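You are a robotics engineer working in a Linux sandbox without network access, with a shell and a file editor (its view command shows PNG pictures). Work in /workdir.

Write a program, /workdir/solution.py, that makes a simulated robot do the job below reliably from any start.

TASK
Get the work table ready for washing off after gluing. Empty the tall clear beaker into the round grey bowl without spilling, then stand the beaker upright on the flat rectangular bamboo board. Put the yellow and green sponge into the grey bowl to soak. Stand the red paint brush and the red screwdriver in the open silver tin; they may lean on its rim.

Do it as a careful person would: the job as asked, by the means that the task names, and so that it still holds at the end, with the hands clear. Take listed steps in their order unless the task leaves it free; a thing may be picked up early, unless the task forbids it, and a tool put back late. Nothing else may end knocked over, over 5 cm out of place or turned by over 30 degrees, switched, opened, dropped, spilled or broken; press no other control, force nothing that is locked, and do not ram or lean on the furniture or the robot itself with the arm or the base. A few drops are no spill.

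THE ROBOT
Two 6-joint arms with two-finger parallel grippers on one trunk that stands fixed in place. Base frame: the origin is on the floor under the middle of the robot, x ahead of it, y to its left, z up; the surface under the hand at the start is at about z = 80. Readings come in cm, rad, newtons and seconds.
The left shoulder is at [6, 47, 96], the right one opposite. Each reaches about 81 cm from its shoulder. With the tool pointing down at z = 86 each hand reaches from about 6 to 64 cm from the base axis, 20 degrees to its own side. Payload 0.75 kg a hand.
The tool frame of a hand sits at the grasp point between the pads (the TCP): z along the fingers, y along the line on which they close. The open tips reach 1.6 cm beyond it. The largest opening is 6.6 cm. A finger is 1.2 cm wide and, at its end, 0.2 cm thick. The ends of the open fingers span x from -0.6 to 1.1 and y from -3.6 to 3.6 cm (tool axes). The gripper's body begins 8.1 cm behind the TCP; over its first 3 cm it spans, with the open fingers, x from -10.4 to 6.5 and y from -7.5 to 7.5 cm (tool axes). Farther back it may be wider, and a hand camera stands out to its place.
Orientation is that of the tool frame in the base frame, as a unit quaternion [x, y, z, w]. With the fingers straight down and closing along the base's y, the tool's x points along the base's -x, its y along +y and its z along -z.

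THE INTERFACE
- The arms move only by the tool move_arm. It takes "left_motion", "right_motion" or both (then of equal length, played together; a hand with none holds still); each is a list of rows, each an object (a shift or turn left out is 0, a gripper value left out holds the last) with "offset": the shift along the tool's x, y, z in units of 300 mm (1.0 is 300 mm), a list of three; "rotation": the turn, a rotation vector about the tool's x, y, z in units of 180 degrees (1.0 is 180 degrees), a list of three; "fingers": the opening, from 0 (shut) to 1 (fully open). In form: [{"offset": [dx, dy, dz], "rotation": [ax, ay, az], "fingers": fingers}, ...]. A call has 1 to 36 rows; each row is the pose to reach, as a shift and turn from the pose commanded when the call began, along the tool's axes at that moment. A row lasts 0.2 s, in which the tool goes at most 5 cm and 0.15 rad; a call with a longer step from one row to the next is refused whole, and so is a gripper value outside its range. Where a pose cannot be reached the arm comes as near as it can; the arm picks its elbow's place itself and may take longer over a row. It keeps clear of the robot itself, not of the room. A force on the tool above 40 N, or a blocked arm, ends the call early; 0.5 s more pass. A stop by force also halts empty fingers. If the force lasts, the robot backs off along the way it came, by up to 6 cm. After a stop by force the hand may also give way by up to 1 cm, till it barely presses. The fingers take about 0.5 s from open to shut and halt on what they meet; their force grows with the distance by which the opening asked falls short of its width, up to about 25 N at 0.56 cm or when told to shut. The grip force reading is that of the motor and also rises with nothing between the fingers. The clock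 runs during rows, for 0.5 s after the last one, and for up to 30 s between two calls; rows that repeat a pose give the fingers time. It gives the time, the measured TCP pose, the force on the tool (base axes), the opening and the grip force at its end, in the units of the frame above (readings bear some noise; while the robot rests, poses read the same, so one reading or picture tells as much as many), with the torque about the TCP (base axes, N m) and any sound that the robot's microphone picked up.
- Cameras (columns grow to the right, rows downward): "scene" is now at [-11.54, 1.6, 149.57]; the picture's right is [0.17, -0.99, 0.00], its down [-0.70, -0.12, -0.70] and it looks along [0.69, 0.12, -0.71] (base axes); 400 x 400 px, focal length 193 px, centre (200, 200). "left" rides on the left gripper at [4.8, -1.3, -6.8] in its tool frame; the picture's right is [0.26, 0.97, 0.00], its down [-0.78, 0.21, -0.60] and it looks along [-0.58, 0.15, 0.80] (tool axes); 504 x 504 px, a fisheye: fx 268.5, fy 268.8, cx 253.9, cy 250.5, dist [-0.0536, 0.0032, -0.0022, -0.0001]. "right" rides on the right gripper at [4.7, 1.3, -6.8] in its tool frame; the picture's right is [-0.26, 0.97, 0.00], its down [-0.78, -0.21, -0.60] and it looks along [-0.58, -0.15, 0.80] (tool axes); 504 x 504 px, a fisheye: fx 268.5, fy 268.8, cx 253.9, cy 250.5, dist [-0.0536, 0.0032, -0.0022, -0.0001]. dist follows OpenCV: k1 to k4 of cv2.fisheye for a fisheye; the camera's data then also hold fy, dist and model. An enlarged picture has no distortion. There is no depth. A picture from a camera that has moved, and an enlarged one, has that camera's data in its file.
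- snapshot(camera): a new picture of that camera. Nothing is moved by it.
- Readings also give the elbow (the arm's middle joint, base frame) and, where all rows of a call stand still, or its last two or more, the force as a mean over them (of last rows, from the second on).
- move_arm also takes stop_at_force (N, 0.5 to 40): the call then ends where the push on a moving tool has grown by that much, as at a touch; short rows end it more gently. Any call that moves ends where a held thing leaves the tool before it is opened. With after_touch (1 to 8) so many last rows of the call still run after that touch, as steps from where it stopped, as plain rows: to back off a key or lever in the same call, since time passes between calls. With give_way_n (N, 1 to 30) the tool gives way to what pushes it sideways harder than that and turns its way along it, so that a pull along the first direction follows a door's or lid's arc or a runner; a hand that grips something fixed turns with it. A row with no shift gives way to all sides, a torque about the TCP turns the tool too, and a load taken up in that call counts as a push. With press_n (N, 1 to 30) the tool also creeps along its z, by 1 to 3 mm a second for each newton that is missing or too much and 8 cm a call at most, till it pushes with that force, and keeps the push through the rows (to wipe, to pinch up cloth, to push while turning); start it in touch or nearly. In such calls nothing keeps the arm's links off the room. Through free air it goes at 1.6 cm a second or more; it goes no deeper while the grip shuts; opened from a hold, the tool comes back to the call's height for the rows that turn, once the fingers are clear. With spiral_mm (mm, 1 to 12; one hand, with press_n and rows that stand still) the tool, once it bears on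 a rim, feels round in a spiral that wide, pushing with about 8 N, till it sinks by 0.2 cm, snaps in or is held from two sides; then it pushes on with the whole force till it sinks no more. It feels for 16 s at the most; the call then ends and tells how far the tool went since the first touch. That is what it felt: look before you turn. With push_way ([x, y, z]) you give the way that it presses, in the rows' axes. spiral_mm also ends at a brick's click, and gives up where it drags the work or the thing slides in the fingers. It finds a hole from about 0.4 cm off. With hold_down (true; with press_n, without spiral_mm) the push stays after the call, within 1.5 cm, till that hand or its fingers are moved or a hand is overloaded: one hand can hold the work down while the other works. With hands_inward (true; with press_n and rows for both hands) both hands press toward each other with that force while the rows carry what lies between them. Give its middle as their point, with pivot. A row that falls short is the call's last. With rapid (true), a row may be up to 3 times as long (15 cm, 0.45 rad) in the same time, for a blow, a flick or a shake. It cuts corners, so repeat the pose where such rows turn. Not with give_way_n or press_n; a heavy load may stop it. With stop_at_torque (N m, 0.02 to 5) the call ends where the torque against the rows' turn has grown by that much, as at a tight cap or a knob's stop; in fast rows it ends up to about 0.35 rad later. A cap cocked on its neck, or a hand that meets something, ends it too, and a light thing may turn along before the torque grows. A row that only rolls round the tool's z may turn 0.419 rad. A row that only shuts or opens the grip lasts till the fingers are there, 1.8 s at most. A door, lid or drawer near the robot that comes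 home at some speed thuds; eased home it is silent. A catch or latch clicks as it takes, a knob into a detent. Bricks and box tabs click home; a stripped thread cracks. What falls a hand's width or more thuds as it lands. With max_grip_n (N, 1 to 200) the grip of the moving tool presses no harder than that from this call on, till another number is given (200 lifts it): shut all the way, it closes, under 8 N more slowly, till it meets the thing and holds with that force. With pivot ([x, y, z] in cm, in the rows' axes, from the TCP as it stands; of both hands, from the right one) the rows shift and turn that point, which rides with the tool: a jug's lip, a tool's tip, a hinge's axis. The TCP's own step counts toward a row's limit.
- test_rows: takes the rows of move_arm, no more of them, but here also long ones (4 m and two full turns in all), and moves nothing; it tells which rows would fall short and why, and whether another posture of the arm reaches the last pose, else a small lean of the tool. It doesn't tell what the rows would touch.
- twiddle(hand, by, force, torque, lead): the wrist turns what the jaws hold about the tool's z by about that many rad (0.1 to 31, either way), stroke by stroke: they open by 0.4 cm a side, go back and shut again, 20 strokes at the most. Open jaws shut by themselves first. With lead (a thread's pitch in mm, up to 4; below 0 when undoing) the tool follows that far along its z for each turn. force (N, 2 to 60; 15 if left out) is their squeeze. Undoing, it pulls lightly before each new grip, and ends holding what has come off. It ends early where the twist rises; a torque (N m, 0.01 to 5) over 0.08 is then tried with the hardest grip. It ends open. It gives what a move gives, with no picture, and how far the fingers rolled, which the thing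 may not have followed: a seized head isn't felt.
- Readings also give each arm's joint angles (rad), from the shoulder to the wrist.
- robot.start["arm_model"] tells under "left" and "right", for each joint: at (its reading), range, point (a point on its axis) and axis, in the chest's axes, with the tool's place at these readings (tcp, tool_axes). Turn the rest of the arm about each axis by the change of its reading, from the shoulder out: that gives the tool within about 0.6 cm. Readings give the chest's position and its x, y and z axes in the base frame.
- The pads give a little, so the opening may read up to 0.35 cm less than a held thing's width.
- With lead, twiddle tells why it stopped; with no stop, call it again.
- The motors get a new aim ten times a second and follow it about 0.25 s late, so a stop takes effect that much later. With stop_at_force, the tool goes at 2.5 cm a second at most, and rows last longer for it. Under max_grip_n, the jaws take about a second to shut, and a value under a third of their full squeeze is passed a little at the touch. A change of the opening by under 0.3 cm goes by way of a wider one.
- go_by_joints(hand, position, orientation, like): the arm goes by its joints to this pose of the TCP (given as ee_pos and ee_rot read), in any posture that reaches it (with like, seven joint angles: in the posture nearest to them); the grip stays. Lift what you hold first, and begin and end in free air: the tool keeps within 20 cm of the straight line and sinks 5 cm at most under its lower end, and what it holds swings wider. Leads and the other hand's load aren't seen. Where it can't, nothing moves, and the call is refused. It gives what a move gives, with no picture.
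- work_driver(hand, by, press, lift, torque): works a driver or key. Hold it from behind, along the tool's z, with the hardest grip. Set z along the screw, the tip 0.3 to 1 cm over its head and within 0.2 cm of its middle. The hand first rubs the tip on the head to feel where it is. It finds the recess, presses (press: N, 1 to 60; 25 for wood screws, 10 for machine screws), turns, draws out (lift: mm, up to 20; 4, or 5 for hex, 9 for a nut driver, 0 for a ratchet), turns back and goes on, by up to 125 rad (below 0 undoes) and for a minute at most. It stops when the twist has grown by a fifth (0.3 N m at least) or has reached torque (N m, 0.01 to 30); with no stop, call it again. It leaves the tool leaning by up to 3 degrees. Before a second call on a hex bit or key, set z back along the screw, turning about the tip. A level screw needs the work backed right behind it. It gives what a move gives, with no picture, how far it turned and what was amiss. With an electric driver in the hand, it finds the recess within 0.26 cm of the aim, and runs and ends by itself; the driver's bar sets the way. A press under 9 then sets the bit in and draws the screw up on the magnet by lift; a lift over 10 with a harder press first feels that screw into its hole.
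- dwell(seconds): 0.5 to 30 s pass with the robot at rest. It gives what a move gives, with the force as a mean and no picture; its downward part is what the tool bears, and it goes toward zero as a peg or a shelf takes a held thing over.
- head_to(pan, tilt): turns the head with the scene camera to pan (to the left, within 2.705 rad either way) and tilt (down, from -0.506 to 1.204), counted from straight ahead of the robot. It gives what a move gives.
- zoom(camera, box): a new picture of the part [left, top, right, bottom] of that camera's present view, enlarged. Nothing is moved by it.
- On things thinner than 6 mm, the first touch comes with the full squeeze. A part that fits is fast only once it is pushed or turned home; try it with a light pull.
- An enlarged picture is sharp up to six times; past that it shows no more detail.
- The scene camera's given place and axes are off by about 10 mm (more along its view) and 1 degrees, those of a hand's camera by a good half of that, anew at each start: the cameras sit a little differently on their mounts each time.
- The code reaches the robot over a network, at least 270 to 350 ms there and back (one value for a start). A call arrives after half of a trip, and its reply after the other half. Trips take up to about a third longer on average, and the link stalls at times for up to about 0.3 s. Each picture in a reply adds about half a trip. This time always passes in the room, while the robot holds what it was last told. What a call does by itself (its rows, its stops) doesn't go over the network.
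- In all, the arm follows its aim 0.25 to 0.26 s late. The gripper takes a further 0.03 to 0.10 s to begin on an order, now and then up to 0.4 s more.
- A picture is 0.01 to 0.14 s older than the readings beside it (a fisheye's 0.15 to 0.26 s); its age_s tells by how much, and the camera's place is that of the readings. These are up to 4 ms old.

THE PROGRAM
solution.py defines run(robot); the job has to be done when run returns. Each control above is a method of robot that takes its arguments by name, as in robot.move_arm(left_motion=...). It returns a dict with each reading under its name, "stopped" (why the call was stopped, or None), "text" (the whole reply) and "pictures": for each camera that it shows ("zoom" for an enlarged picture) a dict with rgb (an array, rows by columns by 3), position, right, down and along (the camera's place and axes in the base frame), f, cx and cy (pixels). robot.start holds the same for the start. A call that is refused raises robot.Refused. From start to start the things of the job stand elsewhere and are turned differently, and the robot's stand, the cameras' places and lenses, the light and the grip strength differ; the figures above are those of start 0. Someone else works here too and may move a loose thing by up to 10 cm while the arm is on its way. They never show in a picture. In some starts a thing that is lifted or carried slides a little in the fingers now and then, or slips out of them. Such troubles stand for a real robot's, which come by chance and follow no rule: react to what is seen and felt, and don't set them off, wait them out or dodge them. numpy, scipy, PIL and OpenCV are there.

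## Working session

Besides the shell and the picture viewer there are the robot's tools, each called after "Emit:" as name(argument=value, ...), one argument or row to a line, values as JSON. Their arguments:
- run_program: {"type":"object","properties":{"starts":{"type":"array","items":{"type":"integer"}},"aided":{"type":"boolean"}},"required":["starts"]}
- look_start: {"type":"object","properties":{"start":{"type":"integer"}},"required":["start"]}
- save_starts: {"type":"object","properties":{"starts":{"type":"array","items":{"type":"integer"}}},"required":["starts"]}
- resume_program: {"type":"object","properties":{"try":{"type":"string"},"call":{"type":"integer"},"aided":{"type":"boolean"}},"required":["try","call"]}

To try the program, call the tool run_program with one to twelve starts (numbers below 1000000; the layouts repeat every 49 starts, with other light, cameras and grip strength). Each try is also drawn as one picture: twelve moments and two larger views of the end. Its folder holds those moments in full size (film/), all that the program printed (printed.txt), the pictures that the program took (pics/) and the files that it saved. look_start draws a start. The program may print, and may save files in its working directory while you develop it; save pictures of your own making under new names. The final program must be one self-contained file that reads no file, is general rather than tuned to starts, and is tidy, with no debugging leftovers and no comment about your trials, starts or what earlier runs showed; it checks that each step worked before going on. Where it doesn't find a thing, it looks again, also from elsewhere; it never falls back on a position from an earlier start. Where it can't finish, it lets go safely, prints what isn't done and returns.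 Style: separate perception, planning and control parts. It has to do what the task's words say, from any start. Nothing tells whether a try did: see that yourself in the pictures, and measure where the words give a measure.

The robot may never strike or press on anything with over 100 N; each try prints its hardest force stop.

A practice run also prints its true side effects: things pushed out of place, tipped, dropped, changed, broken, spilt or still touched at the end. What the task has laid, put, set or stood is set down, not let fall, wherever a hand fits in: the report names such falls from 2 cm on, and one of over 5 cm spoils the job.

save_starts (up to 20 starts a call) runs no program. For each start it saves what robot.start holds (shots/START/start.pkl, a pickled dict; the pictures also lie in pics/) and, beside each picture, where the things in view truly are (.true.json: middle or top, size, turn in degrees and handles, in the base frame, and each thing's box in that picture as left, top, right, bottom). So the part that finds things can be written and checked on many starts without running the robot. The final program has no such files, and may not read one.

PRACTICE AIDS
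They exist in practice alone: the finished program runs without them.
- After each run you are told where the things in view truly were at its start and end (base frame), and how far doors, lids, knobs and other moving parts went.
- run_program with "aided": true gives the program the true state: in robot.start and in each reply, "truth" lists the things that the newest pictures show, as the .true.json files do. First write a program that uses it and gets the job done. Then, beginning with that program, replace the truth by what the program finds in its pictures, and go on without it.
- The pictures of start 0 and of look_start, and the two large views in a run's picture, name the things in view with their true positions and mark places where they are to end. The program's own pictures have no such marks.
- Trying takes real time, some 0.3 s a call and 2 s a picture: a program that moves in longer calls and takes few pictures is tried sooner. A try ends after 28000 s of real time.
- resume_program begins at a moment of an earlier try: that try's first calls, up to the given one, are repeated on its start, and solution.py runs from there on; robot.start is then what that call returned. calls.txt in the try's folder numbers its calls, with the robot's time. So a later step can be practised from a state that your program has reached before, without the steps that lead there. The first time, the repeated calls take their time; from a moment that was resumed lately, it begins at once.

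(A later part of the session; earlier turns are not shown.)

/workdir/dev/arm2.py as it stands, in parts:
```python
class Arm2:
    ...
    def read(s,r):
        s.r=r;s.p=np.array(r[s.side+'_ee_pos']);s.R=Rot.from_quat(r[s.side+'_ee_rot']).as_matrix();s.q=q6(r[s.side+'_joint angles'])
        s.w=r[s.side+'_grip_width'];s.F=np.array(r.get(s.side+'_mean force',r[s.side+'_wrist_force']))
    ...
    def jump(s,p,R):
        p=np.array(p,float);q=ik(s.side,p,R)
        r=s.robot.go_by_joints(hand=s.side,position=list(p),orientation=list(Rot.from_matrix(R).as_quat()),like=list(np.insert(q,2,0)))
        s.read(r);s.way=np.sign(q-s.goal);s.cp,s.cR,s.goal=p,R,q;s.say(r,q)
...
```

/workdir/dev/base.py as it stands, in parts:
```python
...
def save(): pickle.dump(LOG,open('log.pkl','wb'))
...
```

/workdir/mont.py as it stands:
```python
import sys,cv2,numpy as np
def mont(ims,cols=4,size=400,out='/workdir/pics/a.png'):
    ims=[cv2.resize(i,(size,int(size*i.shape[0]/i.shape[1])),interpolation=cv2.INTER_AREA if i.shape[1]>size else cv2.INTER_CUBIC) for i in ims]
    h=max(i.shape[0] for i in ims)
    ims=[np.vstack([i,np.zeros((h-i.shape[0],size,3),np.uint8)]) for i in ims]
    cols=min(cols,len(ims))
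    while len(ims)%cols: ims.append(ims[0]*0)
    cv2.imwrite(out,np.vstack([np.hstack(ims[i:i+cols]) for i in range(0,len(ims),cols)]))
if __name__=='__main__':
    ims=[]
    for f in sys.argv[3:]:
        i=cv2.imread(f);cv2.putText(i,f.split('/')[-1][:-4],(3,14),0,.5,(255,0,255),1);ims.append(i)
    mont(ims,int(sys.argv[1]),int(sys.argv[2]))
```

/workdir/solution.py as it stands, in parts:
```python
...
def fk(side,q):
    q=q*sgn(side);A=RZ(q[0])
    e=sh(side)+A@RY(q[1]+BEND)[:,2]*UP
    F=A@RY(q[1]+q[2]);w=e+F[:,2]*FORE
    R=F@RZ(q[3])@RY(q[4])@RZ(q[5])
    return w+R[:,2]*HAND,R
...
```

Emit:
run_program(
  starts=[0,1,34],
  aided=true,
)

```text
start 0: the program ran to its end; ended at 130 s after 98 calls; force stops 0; side effects: none; picture: runs/007_start0/film.png
truly, at the start (base frame, cm): tall plastic beaker middle [40.8, 30.7, 86.0], turned -91.0 degrees; grey water bowl middle [55.0, 30.0, 83.0], turned -90.0 degrees; bamboo panel middle [38.3, 47.9, 80.9], turned -96.0 degrees; sponge middle [40.1, 19.5, 81.6]; paint brush middle [45.4, -6.9, 80.6], turned 2.0 degrees; brush tin middle [51.3, 10.6, 84.2], turned 75.0 degrees; red screwdriver middle [50.1, -29.6, 81.1], turned -86.0 degrees
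truly, at the end (base frame, cm): tall plastic beaker middle [40.8, 30.7, 86.0], turned -91.0 degrees; grey water bowl middle [55.0, 30.0, 83.0], turned -90.0 degrees; bamboo panel middle [38.3, 47.9, 80.9], turned -96.0 degrees; sponge middle [40.1, 19.5, 81.6]; paint brush middle [45.4, -6.9, 80.6], turned 2.0 degrees; brush tin middle [51.3, 10.6, 84.2], turned 75.0 degrees; red screwdriver middle [50.1, -29.6, 81.1], turned -86.0 degrees
truly, parts that move: long trigger clamp release button slides from 0 (shut) to 5 (open) mm: -0 at the start, -0 to -0 on the way, -0 at the end; long trigger clamp trigger turns from 0 (shut) to 22 (open) degrees: -0 at the start, -0 to -0 on the way, -0 at the end; green trigger clamp jaw slides from 0 (shut) to 150 (open) mm: 120 at the start, 120 to 120 on the way, 120 at the end; green trigger clamp trigger turns from 0 (shut) to 22 (open) degrees: -0 at the start, -0 to -0 on the way, -0 at the end; front parallel clamp handle turns from -2880 (shut) to 2880 (open) degrees: 0 at the start, 0 to 0 on the way, 0 at the end; green trigger clamp release button slides from 0 (shut) to 5 (open) mm: -0 at the start, -0 to -0 on the way, -0 at the end; long trigger clamp jaw slides from 0 (shut) to 610 (open) mm: 444.8 at the start, 444.8 to 444.8 on the way, 444.8 at the end; front parallel clamp jaw slides from 0 (shut) to 600 (open) mm: 444.9 at the start, 444.9 to 444.9 on the way, 444.9 at the end

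start 1: the program ran to its end; ended at 133 s after 98 calls; force stops 0; side effects: none; picture: runs/007_start1/film.png
truly, at the start (base frame, cm): tall plastic beaker middle [35.1, 22.3, 86.0], turned 42.0 degrees; grey water bowl middle [55.0, 25.0, 83.0], turned -90.0 degrees; bamboo panel middle [48.0, 42.5, 80.9], turned -174.0 degrees; sponge middle [41.1, 4.8, 81.6]; paint brush middle [32.2, -21.2, 80.6], turned -87.0 degrees; brush tin middle [51.4, -15.2, 84.2], turned 57.0 degrees; red screwdriver middle [42.6, -28.1, 81.1], turned -56.0 degrees; maple glue block middle [62.0, 5.0, 81.6], turned 0.0 degrees
truly, at the end (base frame, cm): tall plastic beaker middle [35.1, 22.3, 86.0], turned 42.0 degrees; grey water bowl middle [55.0, 25.0, 83.0], turned -90.0 degrees; bamboo panel middle [48.0, 42.5, 80.9], turned -174.0 degrees; sponge middle [41.1, 4.8, 81.6]; paint brush middle [32.2, -21.2, 80.6], turned -87.0 degrees; brush tin middle [51.4, -15.2, 84.2], turned 57.0 degrees; red screwdriver middle [42.6, -28.1, 81.1], turned -56.0 degrees; front parallel clamp handle middle [31.3, 67.7, 84.4], turned to 0.0 degrees (shut -2880.0, open 2880.0)
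truly, parts that move: front parallel clamp handle turns from -2880 (shut) to 2880 (open) degrees: 0 at the start, 0 to 0 on the way, 0 at the end; green trigger clamp jaw slides from 0 (shut) to 150 (open) mm: 120 at the start, 120 to 120 on the way, 120 at the end; green trigger clamp release button slides from 0 (shut) to 5 (open) mm: -0 at the start, -0 to -0 on the way, -0 at the end; front parallel clamp release button slides from 0 (shut) to 5 (open) mm: -0 at the start, -0 to -0 on the way, -0 at the end; front parallel clamp jaw slides from 0 (shut) to 600 (open) mm: 444.9 at the start, 444.9 to 444.9 on the way, 444.9 at the end; green trigger clamp trigger turns from 0 (shut) to 22 (open) degrees: -0 at the start, -0 to -0 on the way, -0 at the end; long trigger clamp jaw slides from 0 (shut) to 610 (open) mm: 444.8 at the start, 444.8 to 444.8 on the way, 444.8 at the end

start 34: the program ran to its end; ended at 133 s after 98 calls; force stops 0; side effects: none; picture: runs/007_start34/film.png
truly, at the start (base frame, cm): tall plastic beaker middle [38.8, 1.1, 86.0], turned 96.0 degrees; grey water bowl middle [60.0, 10.0, 83.0], turned -90.0 degrees; bamboo panel middle [50.3, 29.5, 80.9], turned -30.0 degrees; sponge middle [54.9, -4.4, 81.6]; paint brush middle [42.1, -18.6, 80.6], turned 1.0 degrees; brush tin middle [57.6, -31.3, 84.2], turned 131.0 degrees; grey sander stand middle [76.7, 161.6, 37.5], turned -90.0 degrees; red screwdriver middle [41.9, -38.5, 81.1], turned 170.0 degrees
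truly, at the end (base frame, cm): tall plastic beaker middle [38.8, 1.1, 86.0], turned 96.0 degrees; grey water bowl middle [60.0, 10.0, 83.0], turned -90.0 degrees; bamboo panel middle [50.3, 29.5, 80.9], turned -30.0 degrees; sponge middle [54.9, -4.4, 81.6]; paint brush middle [42.1, -18.6, 80.6], turned 1.0 degrees; brush tin middle [57.6, -31.3, 84.2], turned 131.0 degrees; grey sander stand middle [76.7, 161.6, 37.5], turned -90.0 degrees; red screwdriver middle [41.9, -38.5, 81.1], turned 170.0 degrees; long trigger clamp release button middle [31.3, 56.7, 108.1], slid to -0.0 (shut 0.0, open 0.5); long trigger clamp trigger middle [31.3, 58.7, 112.8], turned to -0.0 degrees (shut 0.0, open 22.0); long trigger clamp jaw middle [31.3, 62.9, 107.8], slid to 44.48 (shut 0.0, open 61.0); front parallel clamp handle middle [36.3, 52.7, 84.4], turned to 0.0 degrees (shut -2880.0, open 2880.0); side parallel clamp jaw middle [27.0, 62.4, 88.6], slid to 62.63 (shut 0.0, open 66.0); short trigger clamp middle [28.4, 71.6, 84.3], turned -54.0 degrees; side parallel clamp handle middle [17.2, 66.8, 88.7], turned to -0.0 degrees (shut -2880.0, open 2880.0); front parallel clamp jaw middle [32.0, 62.6, 84.4], slid to 44.49 (shut 0.0, open 60.0)
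truly, parts that move: long trigger clamp release button slides from 0 (shut) to 5 (open) mm: -0 at the start, -0 to -0 on the way, -0 at the end; long trigger clamp trigger turns from 0 (shut) to 22 (open) degrees: -0 at the start, -0 to -0 on the way, -0 at the end; long trigger clamp jaw slides from 0 (shut) to 610 (open) mm: 444.8 at the start, 444.8 to 444.8 on the way, 444.8 at the end; front parallel clamp handle turns from -2880 (shut) to 2880 (open) degrees: 0 at the start, 0 to 0 on the way, 0 at the end; side parallel clamp release button slides from 0 (shut) to 5 (open) mm: -0 at the start, -0 to -0 on the way, -0 at the end; side parallel clamp jaw slides from 0 (shut) to 660 (open) mm: 626.3 at the start, 626.3 to 626.3 on the way, 626.3 at the end; front parallel clamp release button slides from 0 (shut) to 5 (open) mm: -0 at the start, -0 to -0 on the way, -0 at the end; green trigger clamp jaw slides from 0 (shut) to 150 (open) mm: 120 at the start, 120 to 120 on the way, 120 at the end
```

```bash
cd /workdir; cat runs/007*/printed.txt | head; python3 mont.py 9 200 $(ls runs/007_start34/pics/*.png | tail -n +4 | head -45); python3 - <<'E'
from solution import *
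for s in (34,):
  for e in pickle.load(open(f'runs/007_start{s}/log.pkl','rb')):
    if e['tag']=='move': print(e['side'][0],fk(e['side'],e['goal'])[0].round(),(fk(e['side'],e['q'])[0]-fk(e['side'],e['goal'])[0]).round(2),((e['q']-e['goal'])*1000).round(),e['way'].round(),e['q'].round(1))
E
```

```text
l [ 24.  36. 114.] [ 0.45 -0.34 -0.37] [ 4. 24. -5. -2. -4.  7.] [-1. -1.  1. -1.  1. -1.] [ 0.6 -0.4  1.7 -0.   1.8  0. ]
r [ 24. -40. 114.] [ 0.48  0.27 -0.31] [ 6. 25. -6. -2. -1.  3.] [-1. -1.  1. -1.  1. -1.] [ 0.4 -0.5  1.8 -0.   1.9  0. ]
l [ 24.  36. 114.] [ 0.06  0.03 -0.46] [-3.  7. 11. -0. -2.  2.] [-1. -1.  1. -1.  1. -1.] [ 0.5 -0.4  1.8  0.   1.9  0. ]
l [ 24.  36. 114.] [ 0.06  0.03 -0.46] [-3.  7. 11. -0. -2.  0.] [-1. -1.  1. -1.  1. -1.] [ 0.5 -0.4  1.8  0.   1.9  0. ]
l [ 24.  36. 114.] [ 0.06  0.03 -0.46] [-3.  7. 11. -0. -2.  0.] [-1. -1.  1. -1.  1. -1.] [ 0.5 -0.4  1.8  0.   1.9  0. ]
r [ 24. -40. 114.] [ 0.05 -0.06 -0.39] [-1.  9.  8. -3.  3. -2.] [-1. -1.  1. -1.  1. -1.] [ 0.4 -0.5  1.8 -0.   1.9 -0. ]
r [ 24. -40. 114.] [ 0.02 -0.07 -0.45] [-1.  9. 10. -3.  3. -2.] [-1. -1.  1. -1.  1. -1.] [ 0.4 -0.5  1.8 -0.   1.9 -0. ]
r [ 24. -40. 114.] [-0.03 -0.09 -0.41] [-1.  7. 10. -3.  4. -2.] [-1. -1.  1. -1.  1. -1.] [ 0.4 -0.5  1.8 -0.   1.9 -0. ]
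l [ 39.   1. 104.] [ 0.04  0.18 -0.81] [ -1.  -2.  28.  -3. -14.  -3.] [ 1.  1. -1. -1. -1. -1.] [ 0.9  0.6  0.8 -0.   1.5 -0. ]
l [39.  1. 98.] [-0.16 -0.06 -0.76] [ 5.  9.  9. -5. -6. -2.] [ 1.  1.  1. -1. -1.  1.] [ 1.   0.7  0.9 -0.   1.4  1.6]
l [ 50.  30. 100.] [-0.14  0.02 -0.47] [ 3.  4. 10. -5. -3.  3.] [-1. -1.  1. -1.  1. -1.] [ 0.4  0.4  1.2 -0.   1.5  0. ]
l [ 39.   1. 104.] [-0.03 -0.01 -0.55] [  1.   7.   1.   2.   6. -16.] [ 1. -1.  1. -1. -1. -1.] [ 1.   0.2  1.9  0.  -0.1 -0. ]
l [ 55.  -4. 100.] [ 0.15  0.25 -0.75] [-2.  7.  6. -9.  2.  3.] [-1.  1. -1. -1.  1. -1.] [ 0.8  0.8  0.8 -0.   0.7 -1. ]
l [55. -4. 95.] [ 0.32  0.21 -0.15] [ -4.   7. -10.  -5.   6.   2.] [-1.  1. -1. -1.  1.  1.] [ 0.8  0.9  0.7 -0.   0.7  0. ]
l [ 52.  -1. 101.] [ 0.06  0.32 -0.37] [-2. -2. 12. -8. -1.  6.] [-0. -1.  1. -1.  1.  1.] [ 0.8  0.6  1.  -0.   0.7  0. ]
l [ 24.  36. 114.] [ 0.48 -0.34 -0.36] [ 6. 26. -7. -5. -2.  5.] [-1. -1.  1.  1.  1. -1.] [ 0.6 -0.4  1.7 -0.   1.9  0. ]
r [ 42. -38. 100.] [ 0.07 -0.03 -0.76] [  2.  15.   7.  -5. -10.  -3.] [-1.  1. -1. -1. -1. -1.] [ 0.2  0.1  1.7 -0.   1.4 -0. ]
r [ 42. -38.  92.] [-0.18 -0.27 -0.76] [-2. 13. 11. -7. -9.  0.] [-1.  1.  1. -1. -1. -1.] [ 0.2  0.1  1.9 -0.   1.1 -1.7]
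r [ 42. -19. 100.] [-0.02 -0.12 -0.56] [-2.  9.  5.  0.  0. -8.] [ 1.  1. -1. -1.  1.  1.] [0.7 0.4 1.3 0.  1.5 1.5]
r [ 42. -19. 100.] [-0.07 -0.08 -0.58] [ 0.  8.  8. -2. -2. -5.] [ 1.  1. -1. -1.  1.  1.] [ 0.7  0.4  1.3 -0.   1.5  1.6]
r [ 42. -19.  92.] [-0.19 -0.02 -0.68] [ 3. 15. -1. -3.  6. -2.] [ 1.  1.  1. -1. -1. -1.] [ 0.7  0.4  1.5 -0.   1.3 -0. ]
r [ 58. -31. 104.] [-0.09 -0.27 -0.42] [-4.  3.  4.  0.  7. -9.] [-1. -1.  1. -1. -1. -1.] [ 0.3  0.2  1.6  0.   0.6 -0. ]
r [ 58. -31. 100.] [-0.18 -0.2  -0.89] [-4.  6.  9. -9.  9. -3.] [-1.  1.  1. -1. -1. -1.] [ 0.3  0.2  2.1 -0.  -0.6 -0. ]
r [ 58. -31. 106.] [ 0.09 -0.28 -0.34] [-4.  3.  6. -5. -6. -5.] [-1. -1. -1. -1.  1. -1.] [ 0.3  0.1  1.6 -0.   0.6 -0. ]
r [ 24. -40. 114.] [ 0.5   0.13 -0.29] [-3. 21. -4.  0. -4.  0.] [ 1. -1.  1.  1.  1. -1.] [ 0.4 -0.5  1.8  0.   1.9  0. ]
```

View /workdir/pics/a.png

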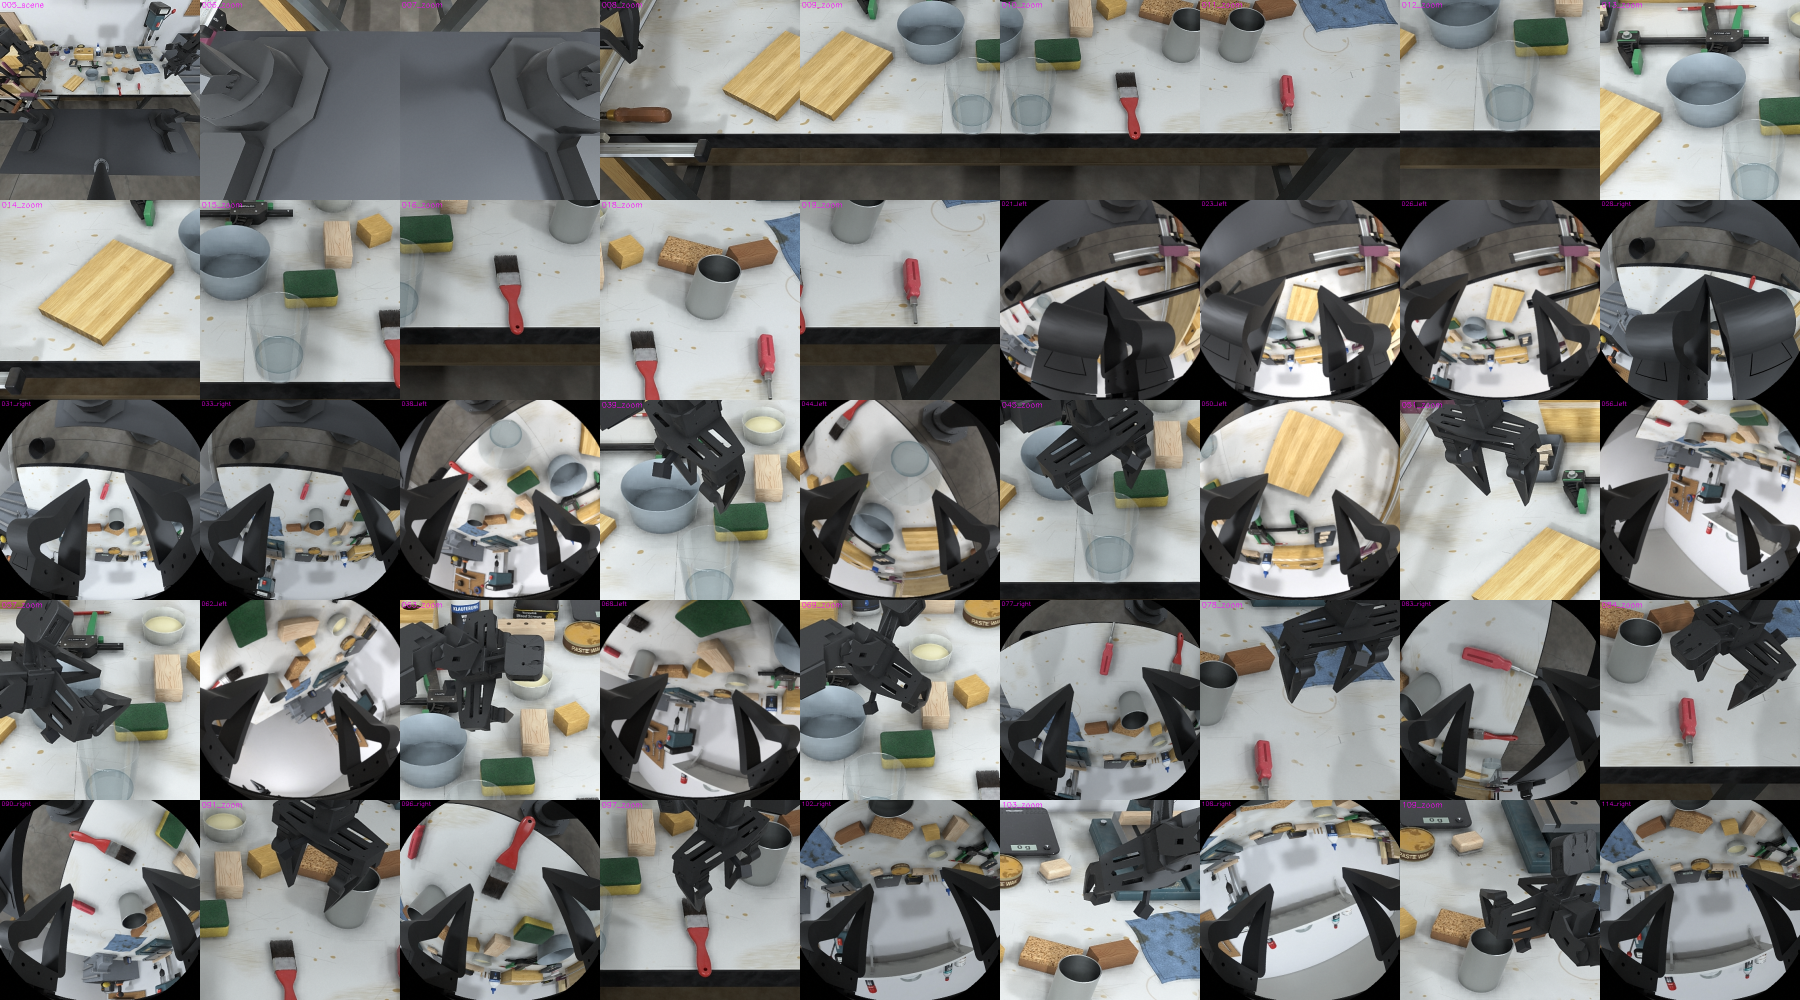

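```bash
cd /workdir; cat > dev/vis.py <<'E'
import numpy as np, cv2, pickle
from scipy.spatial.transform import Rotation as Rot
from scipy.optimize import least_squares
class Cam:
    def __init__(s,pic,fix=None):
        s.pic=pic;s.rgb=pic['rgb'];s.t=np.array(pic['position'],float)
        s.R=Rot.from_matrix(np.column_stack([pic['right'],pic['down'],pic['along']])).as_matrix()
        if fix is not None: s.t=s.t+s.R@fix[:3];s.R=s.R@Rot.from_rotvec(fix[3:6]).as_matrix()
        s.f=np.array([pic['f'],pic.get('fy',pic['f'])]);s.c=np.array([pic['cx'],pic['cy']])-.5;s.k=pic.get('dist')
    def proj(s,P):
        X=(np.asarray(P,float)-s.t)@s.R
        if s.k is None: return X[...,:2]/X[...,2:]*s.f+s.c
        r=np.linalg.norm(X[...,:2],axis=-1,keepdims=True)+1e-9;a=np.arctan2(r,X[...,2:]);k=s.k;b=a*a
        return X[...,:2]/r*a*(1+b*(k[0]+b*(k[1]+b*(k[2]+b*k[3]))))*s.f+s.c
    def ray(s,uv):
        m=(np.asarray(uv,float)-s.c)/s.f
        if s.k is None: d=np.concatenate([m,np.ones(m.shape[:-1]+(1,))],-1)
        else:
            r=np.linalg.norm(m,axis=-1,keepdims=True)+1e-9;a=r.copy();k=s.k
            for _ in range(12): b=a*a;a=r/(1+b*(k[0]+b*(k[1]+b*(k[2]+b*k[3]))))
            d=np.concatenate([m/r*np.sin(a),np.cos(a)],-1)
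        d=d@s.R.T;return d/np.linalg.norm(d,axis=-1,keepdims=True)
    def onz(s,uv,z):
        d=s.ray(uv);return s.t+d*(z-s.t[2])/d[...,2:]
    def sample(s,uv,img=None):
        uv=uv.astype(np.float32);return cv2.remap(s.rgb if img is None else img,uv[...,0],uv[...,1],cv2.INTER_LINEAR)
    def top(s,x0,x1,y0,y1,z,res):
        X,Y=np.meshgrid(np.arange(x1,x0,-res),np.arange(y1,y0,-res),indexing='ij')
        return s.sample(s.proj(np.stack([X,Y,X*0+z],-1)))
def circle(c,r,z,n=48,a0=0,a1=2*np.pi):
    a=np.linspace(a0,a1,n);P=np.stack([c[0]+r*np.cos(a),c[1]+r*np.sin(a),z+0*a],1);return P,np.stack([-np.sin(a),np.cos(a),0*a],1)
def seg(a,b,n=12):
    a,b=np.array(a,float),np.array(b,float);t=np.linspace(.08,.92,n)[:,None];return a+(b-a)*t,np.tile((b-a)/np.linalg.norm(b-a),(n,1))
def cat(L): return np.vstack([l[0] for l in L]),np.vstack([l[1] for l in L])
def rect(c,yaw,L,W,z,n=12):
    u=np.array([np.cos(yaw),np.sin(yaw),0]);v=np.array([-u[1],u[0],0]);c=np.array([c[0],c[1],z])
    K=[c+i*L/2*u+j*W/2*v for i,j in[(1,1),(-1,1),(-1,-1),(1,-1)]]
    return cat([seg(K[i],K[(i+1)%4],n) for i in range(4)])
def edges(cam,P,T,w,thr=2.):
    uv=cam.proj(P);t=cam.proj(P+.01*T)-uv;t/=np.linalg.norm(t,axis=1,keepdims=True);n=np.stack([t[:,1],-t[:,0]],1)
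    if 'sm' not in cam.pic: cam.pic['sm']=cv2.GaussianBlur(cam.rgb.astype(np.float32),(0,0),.8)
    s=np.arange(-w-1,w+1.01,.5)
    prof=sum(cam.sample(uv[:,None]+s[None,:,None]*n[:,None]+k*t[:,None],cam.pic['sm']) for k in(-2,0,2))/3
    g=np.linalg.norm(prof[:,2:]-prof[:,:-2],axis=2);s=s[1:-1]
    i=np.argmax(g[:,1:-1]*np.exp(-.5*(s[1:-1]/w)**2),1)+1;r=np.arange(len(P))
    a,b,c=g[r,i-1],g[r,i],g[r,i+1];d=s[i]+.5*np.clip(.5*(a-c)/np.minimum(a-2*b+c,-1e-6),-1,1)
    H,W=cam.rgb.shape[:2]
    ok=(b>thr)&(uv.min(1)>w+4)&(uv[:,0]<W-w-4)&(uv[:,1]<H-w-4)
    return uv+d[:,None]*n,n,ok
def draw(im,uv,col=(255,0,255),k=1):
    for p in uv:
        if np.abs(p).max()<5000: cv2.circle(im,tuple(np.round(((p+.5)*k-.5)*8).astype(int).tolist()),6,col,-1,cv2.LINE_AA,3)
E
cat > dev/cal.py <<'E'
import sys;sys.path[:0]=['/workdir','/workdir/dev']
from vis import *
from mont import mont
def models(T):
    b=T['bamboo panel'];w=T['grey water bowl']['centre'];t=T['brush tin']['centre']
    return cat([rect(b['centre'],np.radians(b['yaw']),20,14,81.9),circle(w,7.0,86),circle(t,3.62,88.5)])
def blob(cam,mask,P):
    n,l,st,c=cv2.connectedComponentsWithStats(mask.astype(np.uint8));i=[k for k in range(1,n) if st[k,4]>400]
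    return c[min(i,key=lambda k:np.linalg.norm(c[k]-cam.proj(P)))]
def truecal(log):
    T=log[0]['T'];Z={e['tag']:e['pic'] for e in log if e['tag'] in T}
    obs=[]
    for n in('sponge','red screwdriver'):
        cam=Cam(Z[n]);r,g,b=np.moveaxis(cam.rgb.astype(float),2,0);P=np.array(T[n]['centre'])
        if n=='sponge': P[2]=83.2;m=(g>1.25*r)&(g>1.2*b)
        else: a=np.radians(T[n]['yaw']);P[:2]-=2.8*np.array([np.cos(a),np.sin(a)]);m=(r>1.8*g)&(r>1.6*b)&(b>.8*g)
        obs.append((Z[n],P,blob(cam,m,P)))
    pr=np.array([1,1,1,.02,.02,.02])
    x=least_squares(lambda x:np.concatenate([(Cam(p,x).proj(P)-uv)/2 for p,P,uv in obs]+[x/pr]),np.zeros(6),x_scale=pr).x
    P,Tn=models(T);pics=list(Z.values())+[e['pic'] for e in log if e['tag']=='mosaic']
    x=np.append(x,T['grey water bowl']['centre'][0]-25);E=seg([0,-60,80],[0,60,80],100)
    def M(x): return np.vstack([P,E[0]+[x[6],0,0]])
    Tn=np.vstack([Tn,E[1]])
    for w in(20,12,6,3,2):
        O=[(p,)+edges(Cam(p,x),M(x),Tn,w,6) for p in pics]
        res=lambda x:np.concatenate([((Cam(p,x).proj(M(x))-uv)*n).sum(1)[ok] for p,uv,n,ok in O]+[x[:6]/pr])
        x=least_squares(res,x,x_scale=np.append(pr,1),loss='cauchy',f_scale=w/4).x
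    print('true cal',x[:3].round(2),np.degrees(x[3:6]).round(2),x[6].round(2),np.median(np.abs(res(x))).round(2))
    return x
if __name__=='__main__':
    ims=[]
    for d in sys.argv[1:]:
        log=pickle.load(open(d+'/log.pkl','rb'));x=truecal(log);np.save(d+'/cal.npy',x)
        for e,y in zip([e for e in log if e['tag']=='base'],(42,-42)):
            im=Cam(e['pic'],x).top(-12,24,y-14,y+14,83.3,.06)[...,::-1].copy();im=np.clip(im*(130/np.median(im)),0,255).astype(np.uint8)
            for X in range(-10,25,5):
                for Y in range(-60,60,5): draw(im,np.array([[(y+14-Y)/.06,(24-X)/.06]]))
            ims.append(im)
    mont(ims,4,467)
E
python3 dev/cal.py runs/007_start{0,1,34}
```

```text
true cal [-0.97 -1.1  -3.08] [-1.89 -0.67  0.61] 30.24 0.29
true cal [-0.63 -1.05 -0.94] [0.22 0.13 0.17] 30.25 0.26
true cal [0.36 0.96 1.35] [-0.45 -1.08 -0.04] 35.23 0.22
```

View /workdir/pics/a.png

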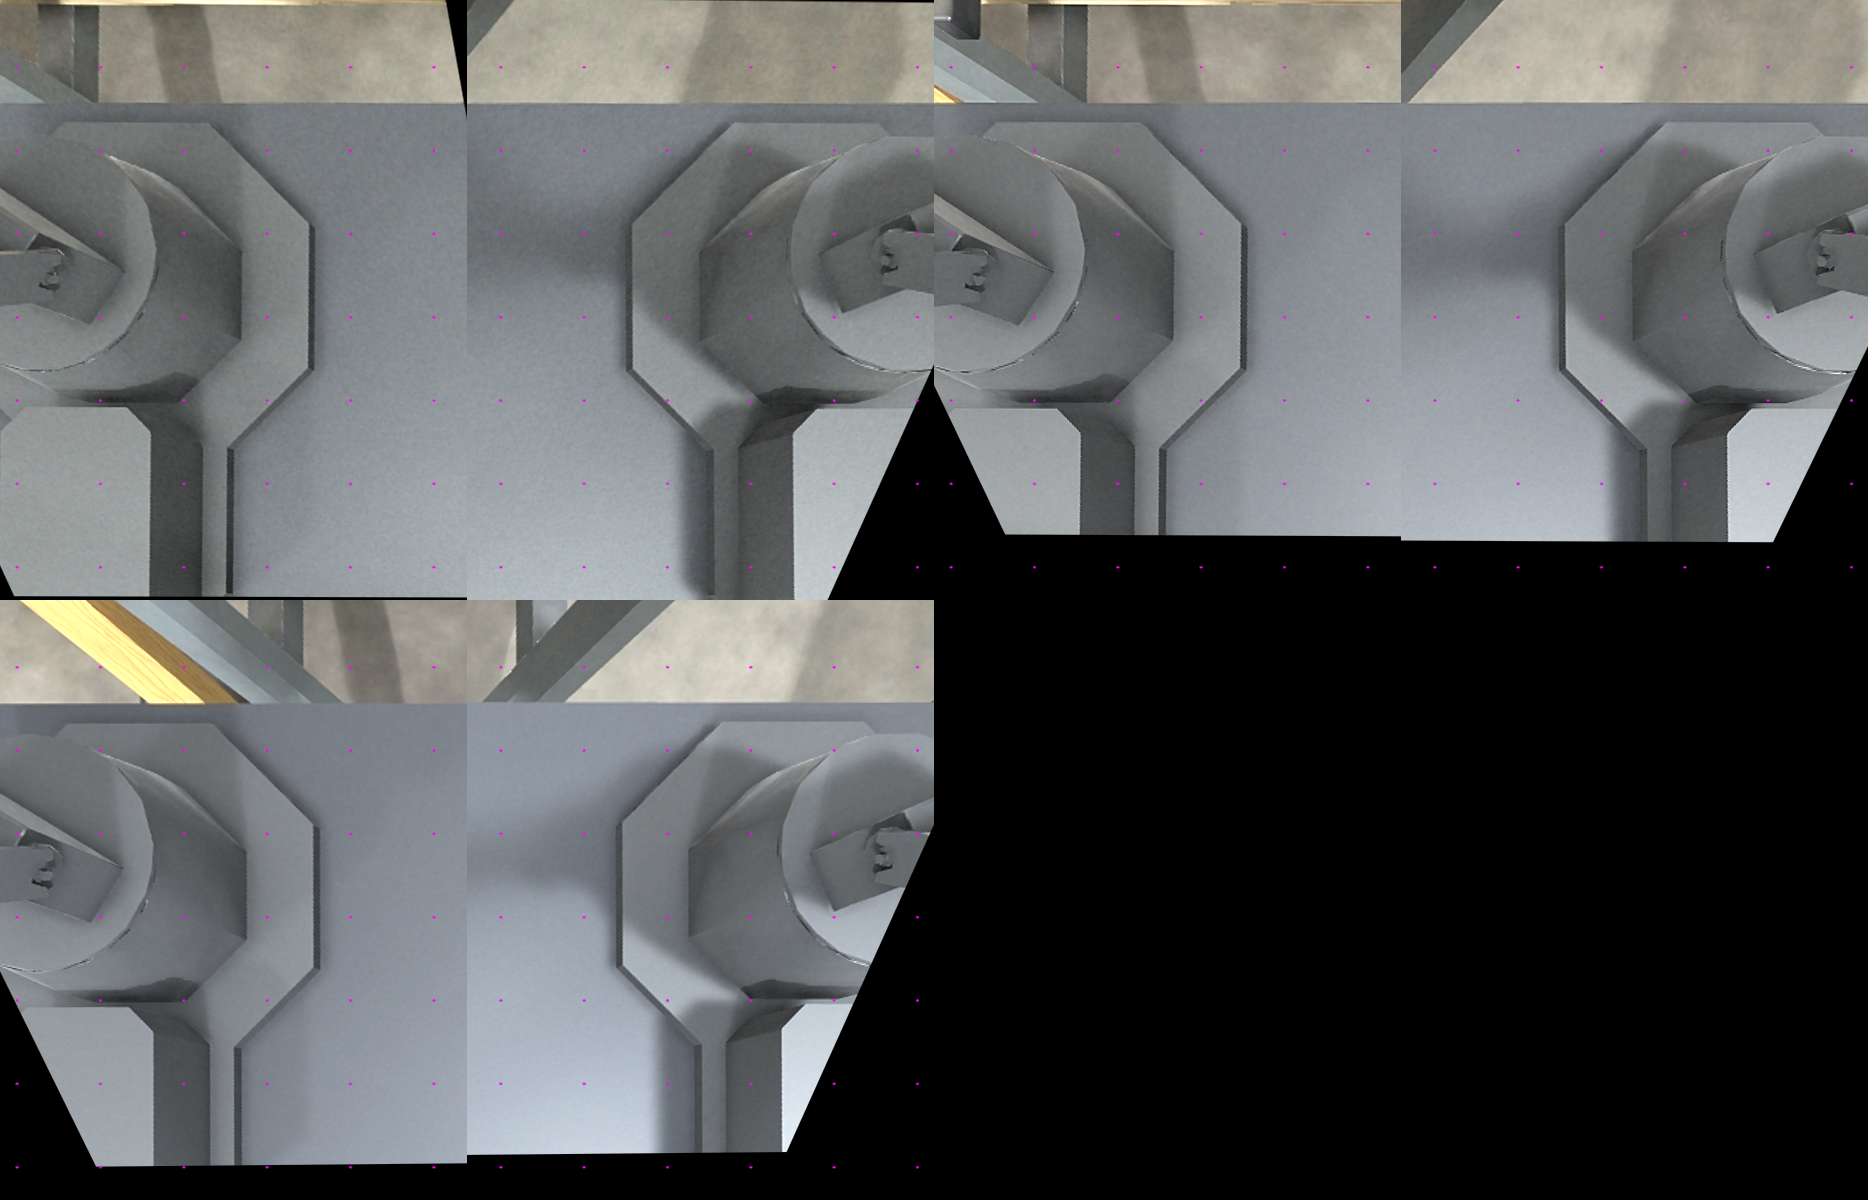

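```bash
cd /workdir; sed -i "s|s.k=pic.get('dist')|s.k=pic.get('dist')\n        if fix is not None and len(fix)>7: s.f=s.f*(1+fix[7])|" dev/vis.py
python3 - <<'E'
s=open('/workdir/dev/cal.py').read()
s=s.replace("x=np.append(x,T['grey water bowl']['centre'][0]-25)","x=np.append(x,[T['grey water bowl']['centre'][0]-25,0])").replace("np.append(pr,1)","np.append(pr,[1,.02])").replace("+[x[:6]/pr])","+[x[:6]/pr,x[7:]/.03])").replace("x[6].round(2)","x[6:].round(4)").replace("(20,12,6,3,2)","(20,12,6,3,2,2)")
s=s.replace("            for X in range","            g=cv2.GaussianBlur(im.astype(float).mean(2),(0,0),1);pr=np.diff(g[240:350].mean(0));a=290 if y>0 else 140;i=a+np.argmax(-pr[a:a+40]*np.sign(y));print(y+14-(i+.5)*.06, 24-.06*(80.5+np.argmax(np.abs(np.diff(im[80:115,150:400].astype(float).mean(1),axis=0)).sum(1))))\n            for X in range")
open('/workdir/dev/cal.py','w').write(s)
E
python3 dev/cal.py runs/007_start{0,1,34}
```

```text
true cal [  0.14   0.84 -10.01] [-0.5  -1.49  0.6 ] [30.2538  0.0978] 0.21
37.55 17.61
-37.51 17.73
true cal [ 0.12  0.49 -5.22] [ 1.2  -0.44  0.18] [30.2187  0.06  ] 0.24
37.61 17.61
-37.629999999999995 17.73
true cal [0.31 1.01 1.51] [-0.42 -1.05 -0.04] [ 3.52301e+01 -1.70000e-03] 0.22
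37.19 17.85
-37.269999999999996 17.85
```

```bash
cd /workdir; cat > dev/cal.py <<'E'
import sys;sys.path[:0]=['/workdir','/workdir/dev']
from vis import *
from mont import mont
def pedges(cam,P,T,w,thr=1.):
    uv=cam.proj(P);t=cam.proj(P+.01*T)-uv;t/=np.linalg.norm(t,axis=1,keepdims=True);n=np.stack([t[:,1],-t[:,0]],1)
    if 'gr' not in cam.pic: cam.pic['gr']=cv2.GaussianBlur(cam.rgb.astype(np.float32).mean(2),(0,0),.8)
    s=np.arange(-w-1,w+1.01,.5)
    prof=sum(cam.sample(uv[:,None]+s[None,:,None]*n[:,None]+k*t[:,None],cam.pic['gr']) for k in(-3,-1,1,3))/4
    g=prof[:,2:]-prof[:,:-2];s=s[1:-1]
    i=np.argmax(g[:,1:-1]*np.exp(-.5*(s[1:-1]/w)**2),1)+1;r=np.arange(len(P))
    a,b,c=g[r,i-1],g[r,i],g[r,i+1];d=s[i]+.5*np.clip(.5*(a-c)/np.minimum(a-2*b+c,-1e-6),-1,1)
    H,W=cam.rgb.shape[:2]
    ok=(b>thr)&(uv.min(1)>w+4)&(uv[:,0]<W-w-4)&(uv[:,1]<H-w-4)
    return uv+d[:,None]*n,n,ok
G0=np.array([10.2,14.42,5.45,17.85,4.3,87.0, 20,14,81.9,7.0,3.62])
def plate(side,G):
    h,d,t,e,bw,bz=G[:6];z=84.;k=d-h
    S=[((6+h,47-k,z),(6+k,47-h,z)),((6+k,47-h,z),(6-k,47-h,z)),((6-k,47-h,z),(6-d+t,47-t,z)),((6-d+t,47-t,z),(-11,47-t,z)),((e,30,83.3),(e,46,83.3)),((-3,47-bw,bz),(-11,47-bw,bz))]
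    P,T=cat([seg(b,a) for a,b in S])
    if side<0: P=P*[1,-1,1];T=T*[-1,1,-1]
    return P,T
def coarse(cam,P,T,w=70):
    g=cv2.GaussianBlur(np.log(cam.rgb.astype(np.float32).mean(2)+10),(0,0),2);gy,gx=np.gradient(g)
    uv=cam.proj(P);t=cam.proj(P+.01*T)-uv;t/=np.linalg.norm(t,axis=1,keepdims=True);n=np.stack([t[:,1],-t[:,0]],1)
    D=np.stack(np.meshgrid(np.arange(-w,w+1,2.),np.arange(-w,w+1,2.)),-1).reshape(-1,1,2)
    U=uv+D;sc=np.clip(cam.sample(U,gx)*n[:,0]+cam.sample(U,gy)*n[:,1],-.005,.025).mean(1)
    return uv+D[sc.argmax()],sc.max()
pr=np.array([1,1,2,.02,.02,.02])
def platecal(log,G):
    B=[e['pic'] for e in log if e['tag']=='base'];M=[plate(1,G),plate(-1,G)]
    U=[coarse(Cam(p),*m) for p,m in zip(B,M)]
    x=least_squares(lambda x:np.concatenate([(Cam(p,x).proj(m[0])-u[0]).mean(0)/2 for p,m,u in zip(B,M,U)]+[x/pr]),np.zeros(6),x_scale=pr).x
    for w in(8,4,2):
        O=[(p,m[0])+pedges(Cam(p,x),*m,w) for p,m in zip(B,M)]
        res=lambda x:np.concatenate([((Cam(p,x).proj(P)-uv)*n).sum(1)[ok] for p,P,uv,n,ok in O]+[x/pr*.2])
        x=least_squares(res,x,x_scale=pr,loss='cauchy',f_scale=w/4).x
    print([u[1].round(3) for u in U],x[:3].round(2),np.degrees(x[3:]).round(2),np.median(np.abs(res(x))).round(2))
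    for p,P,uv,n,ok in O: print('   ',[round(float(np.median(a[o])),2) if o.any() else None for a,o in zip(((Cam(p,x).proj(P)-uv)*n).sum(1).reshape(-1,12),ok.reshape(-1,12))])
    return x
def objfit(log,x,G):
    T=log[0]['T'];Z={e['tag']:e['pic'] for e in log if e['tag'] in T}
    for n,m,y0 in[('bamboo panel',lambda y:rect(y,y[2],y[3],y[4],G[8]),[np.radians(T['bamboo panel']['yaw']),20,14]),('grey water bowl',lambda y:circle(y,y[2],86),[7]),('brush tin',lambda y:circle(y,y[2],88.5),[3.6])]:
        y=np.array(T[n]['centre'][:2]+y0,float);y0=y.copy();cam=Cam(Z[n],x)
        for w in(10,5,2):
            uv,nn,ok=edges(cam,*m(y),w,5);y=least_squares(lambda y:((cam.proj(m(y)[0])-uv)*nn).sum(1)[ok],y,loss='cauchy',f_scale=w/4).x
        print('   ',n,(y-y0).round(2))
if __name__=='__main__':
    for d in sys.argv[1:]:
        log=pickle.load(open(d+'/log.pkl','rb'));x=platecal(log,G0);np.save(d+'/cal.npy',x);objfit(log,x,G0)
E
python3 dev/cal.py runs/007_start{0,1,34}
```

```text
[np.float64(0.017), np.float64(0.015)] [-0.32 -0.04 -2.45] [-1.23 -1.18  0.73] 0.21
    [0.1, -0.2, -0.14, 0.12, 0.66, -0.34]
    [0.02, -0.32, -0.19, 0.39, 1.75, -0.32]
    bamboo panel [0.04 0.04 0.   0.14 0.01]
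    grey water bowl [0.12 0.03 0.12]
    brush tin [-0.1  -0.1  -0.12]
[np.float64(0.019), np.float64(0.019)] [-0.63  0.69 -0.52] [1.5  0.07 0.18] 0.19
    [0.09, -0.36, -0.06, 1.03, 0.17, None]
    [0.12, -0.49, -0.09, 0.95, 0.19, None]
    bamboo panel [ 0.27  0.14  0.01  0.27 -0.01]
    grey water bowl [0.5  0.16 0.17]
    brush tin [ 0.3  -0.09 -0.08]
[np.float64(0.018), np.float64(0.02)] [-0.08  0.96  1.38] [-0.57 -0.79 -0.03] 0.13
    [-0.0, -0.09, -0.13, 0.18, 1.33, None]
    [0.03, -0.15, -0.04, 0.14, 1.93, None]
    bamboo panel [-0.34 -0.15 -0.   -0.14 -0.09]
    grey water bowl [-0.27 -0.02  0.04]
    brush tin [-0.39  0.18 -0.15]
```

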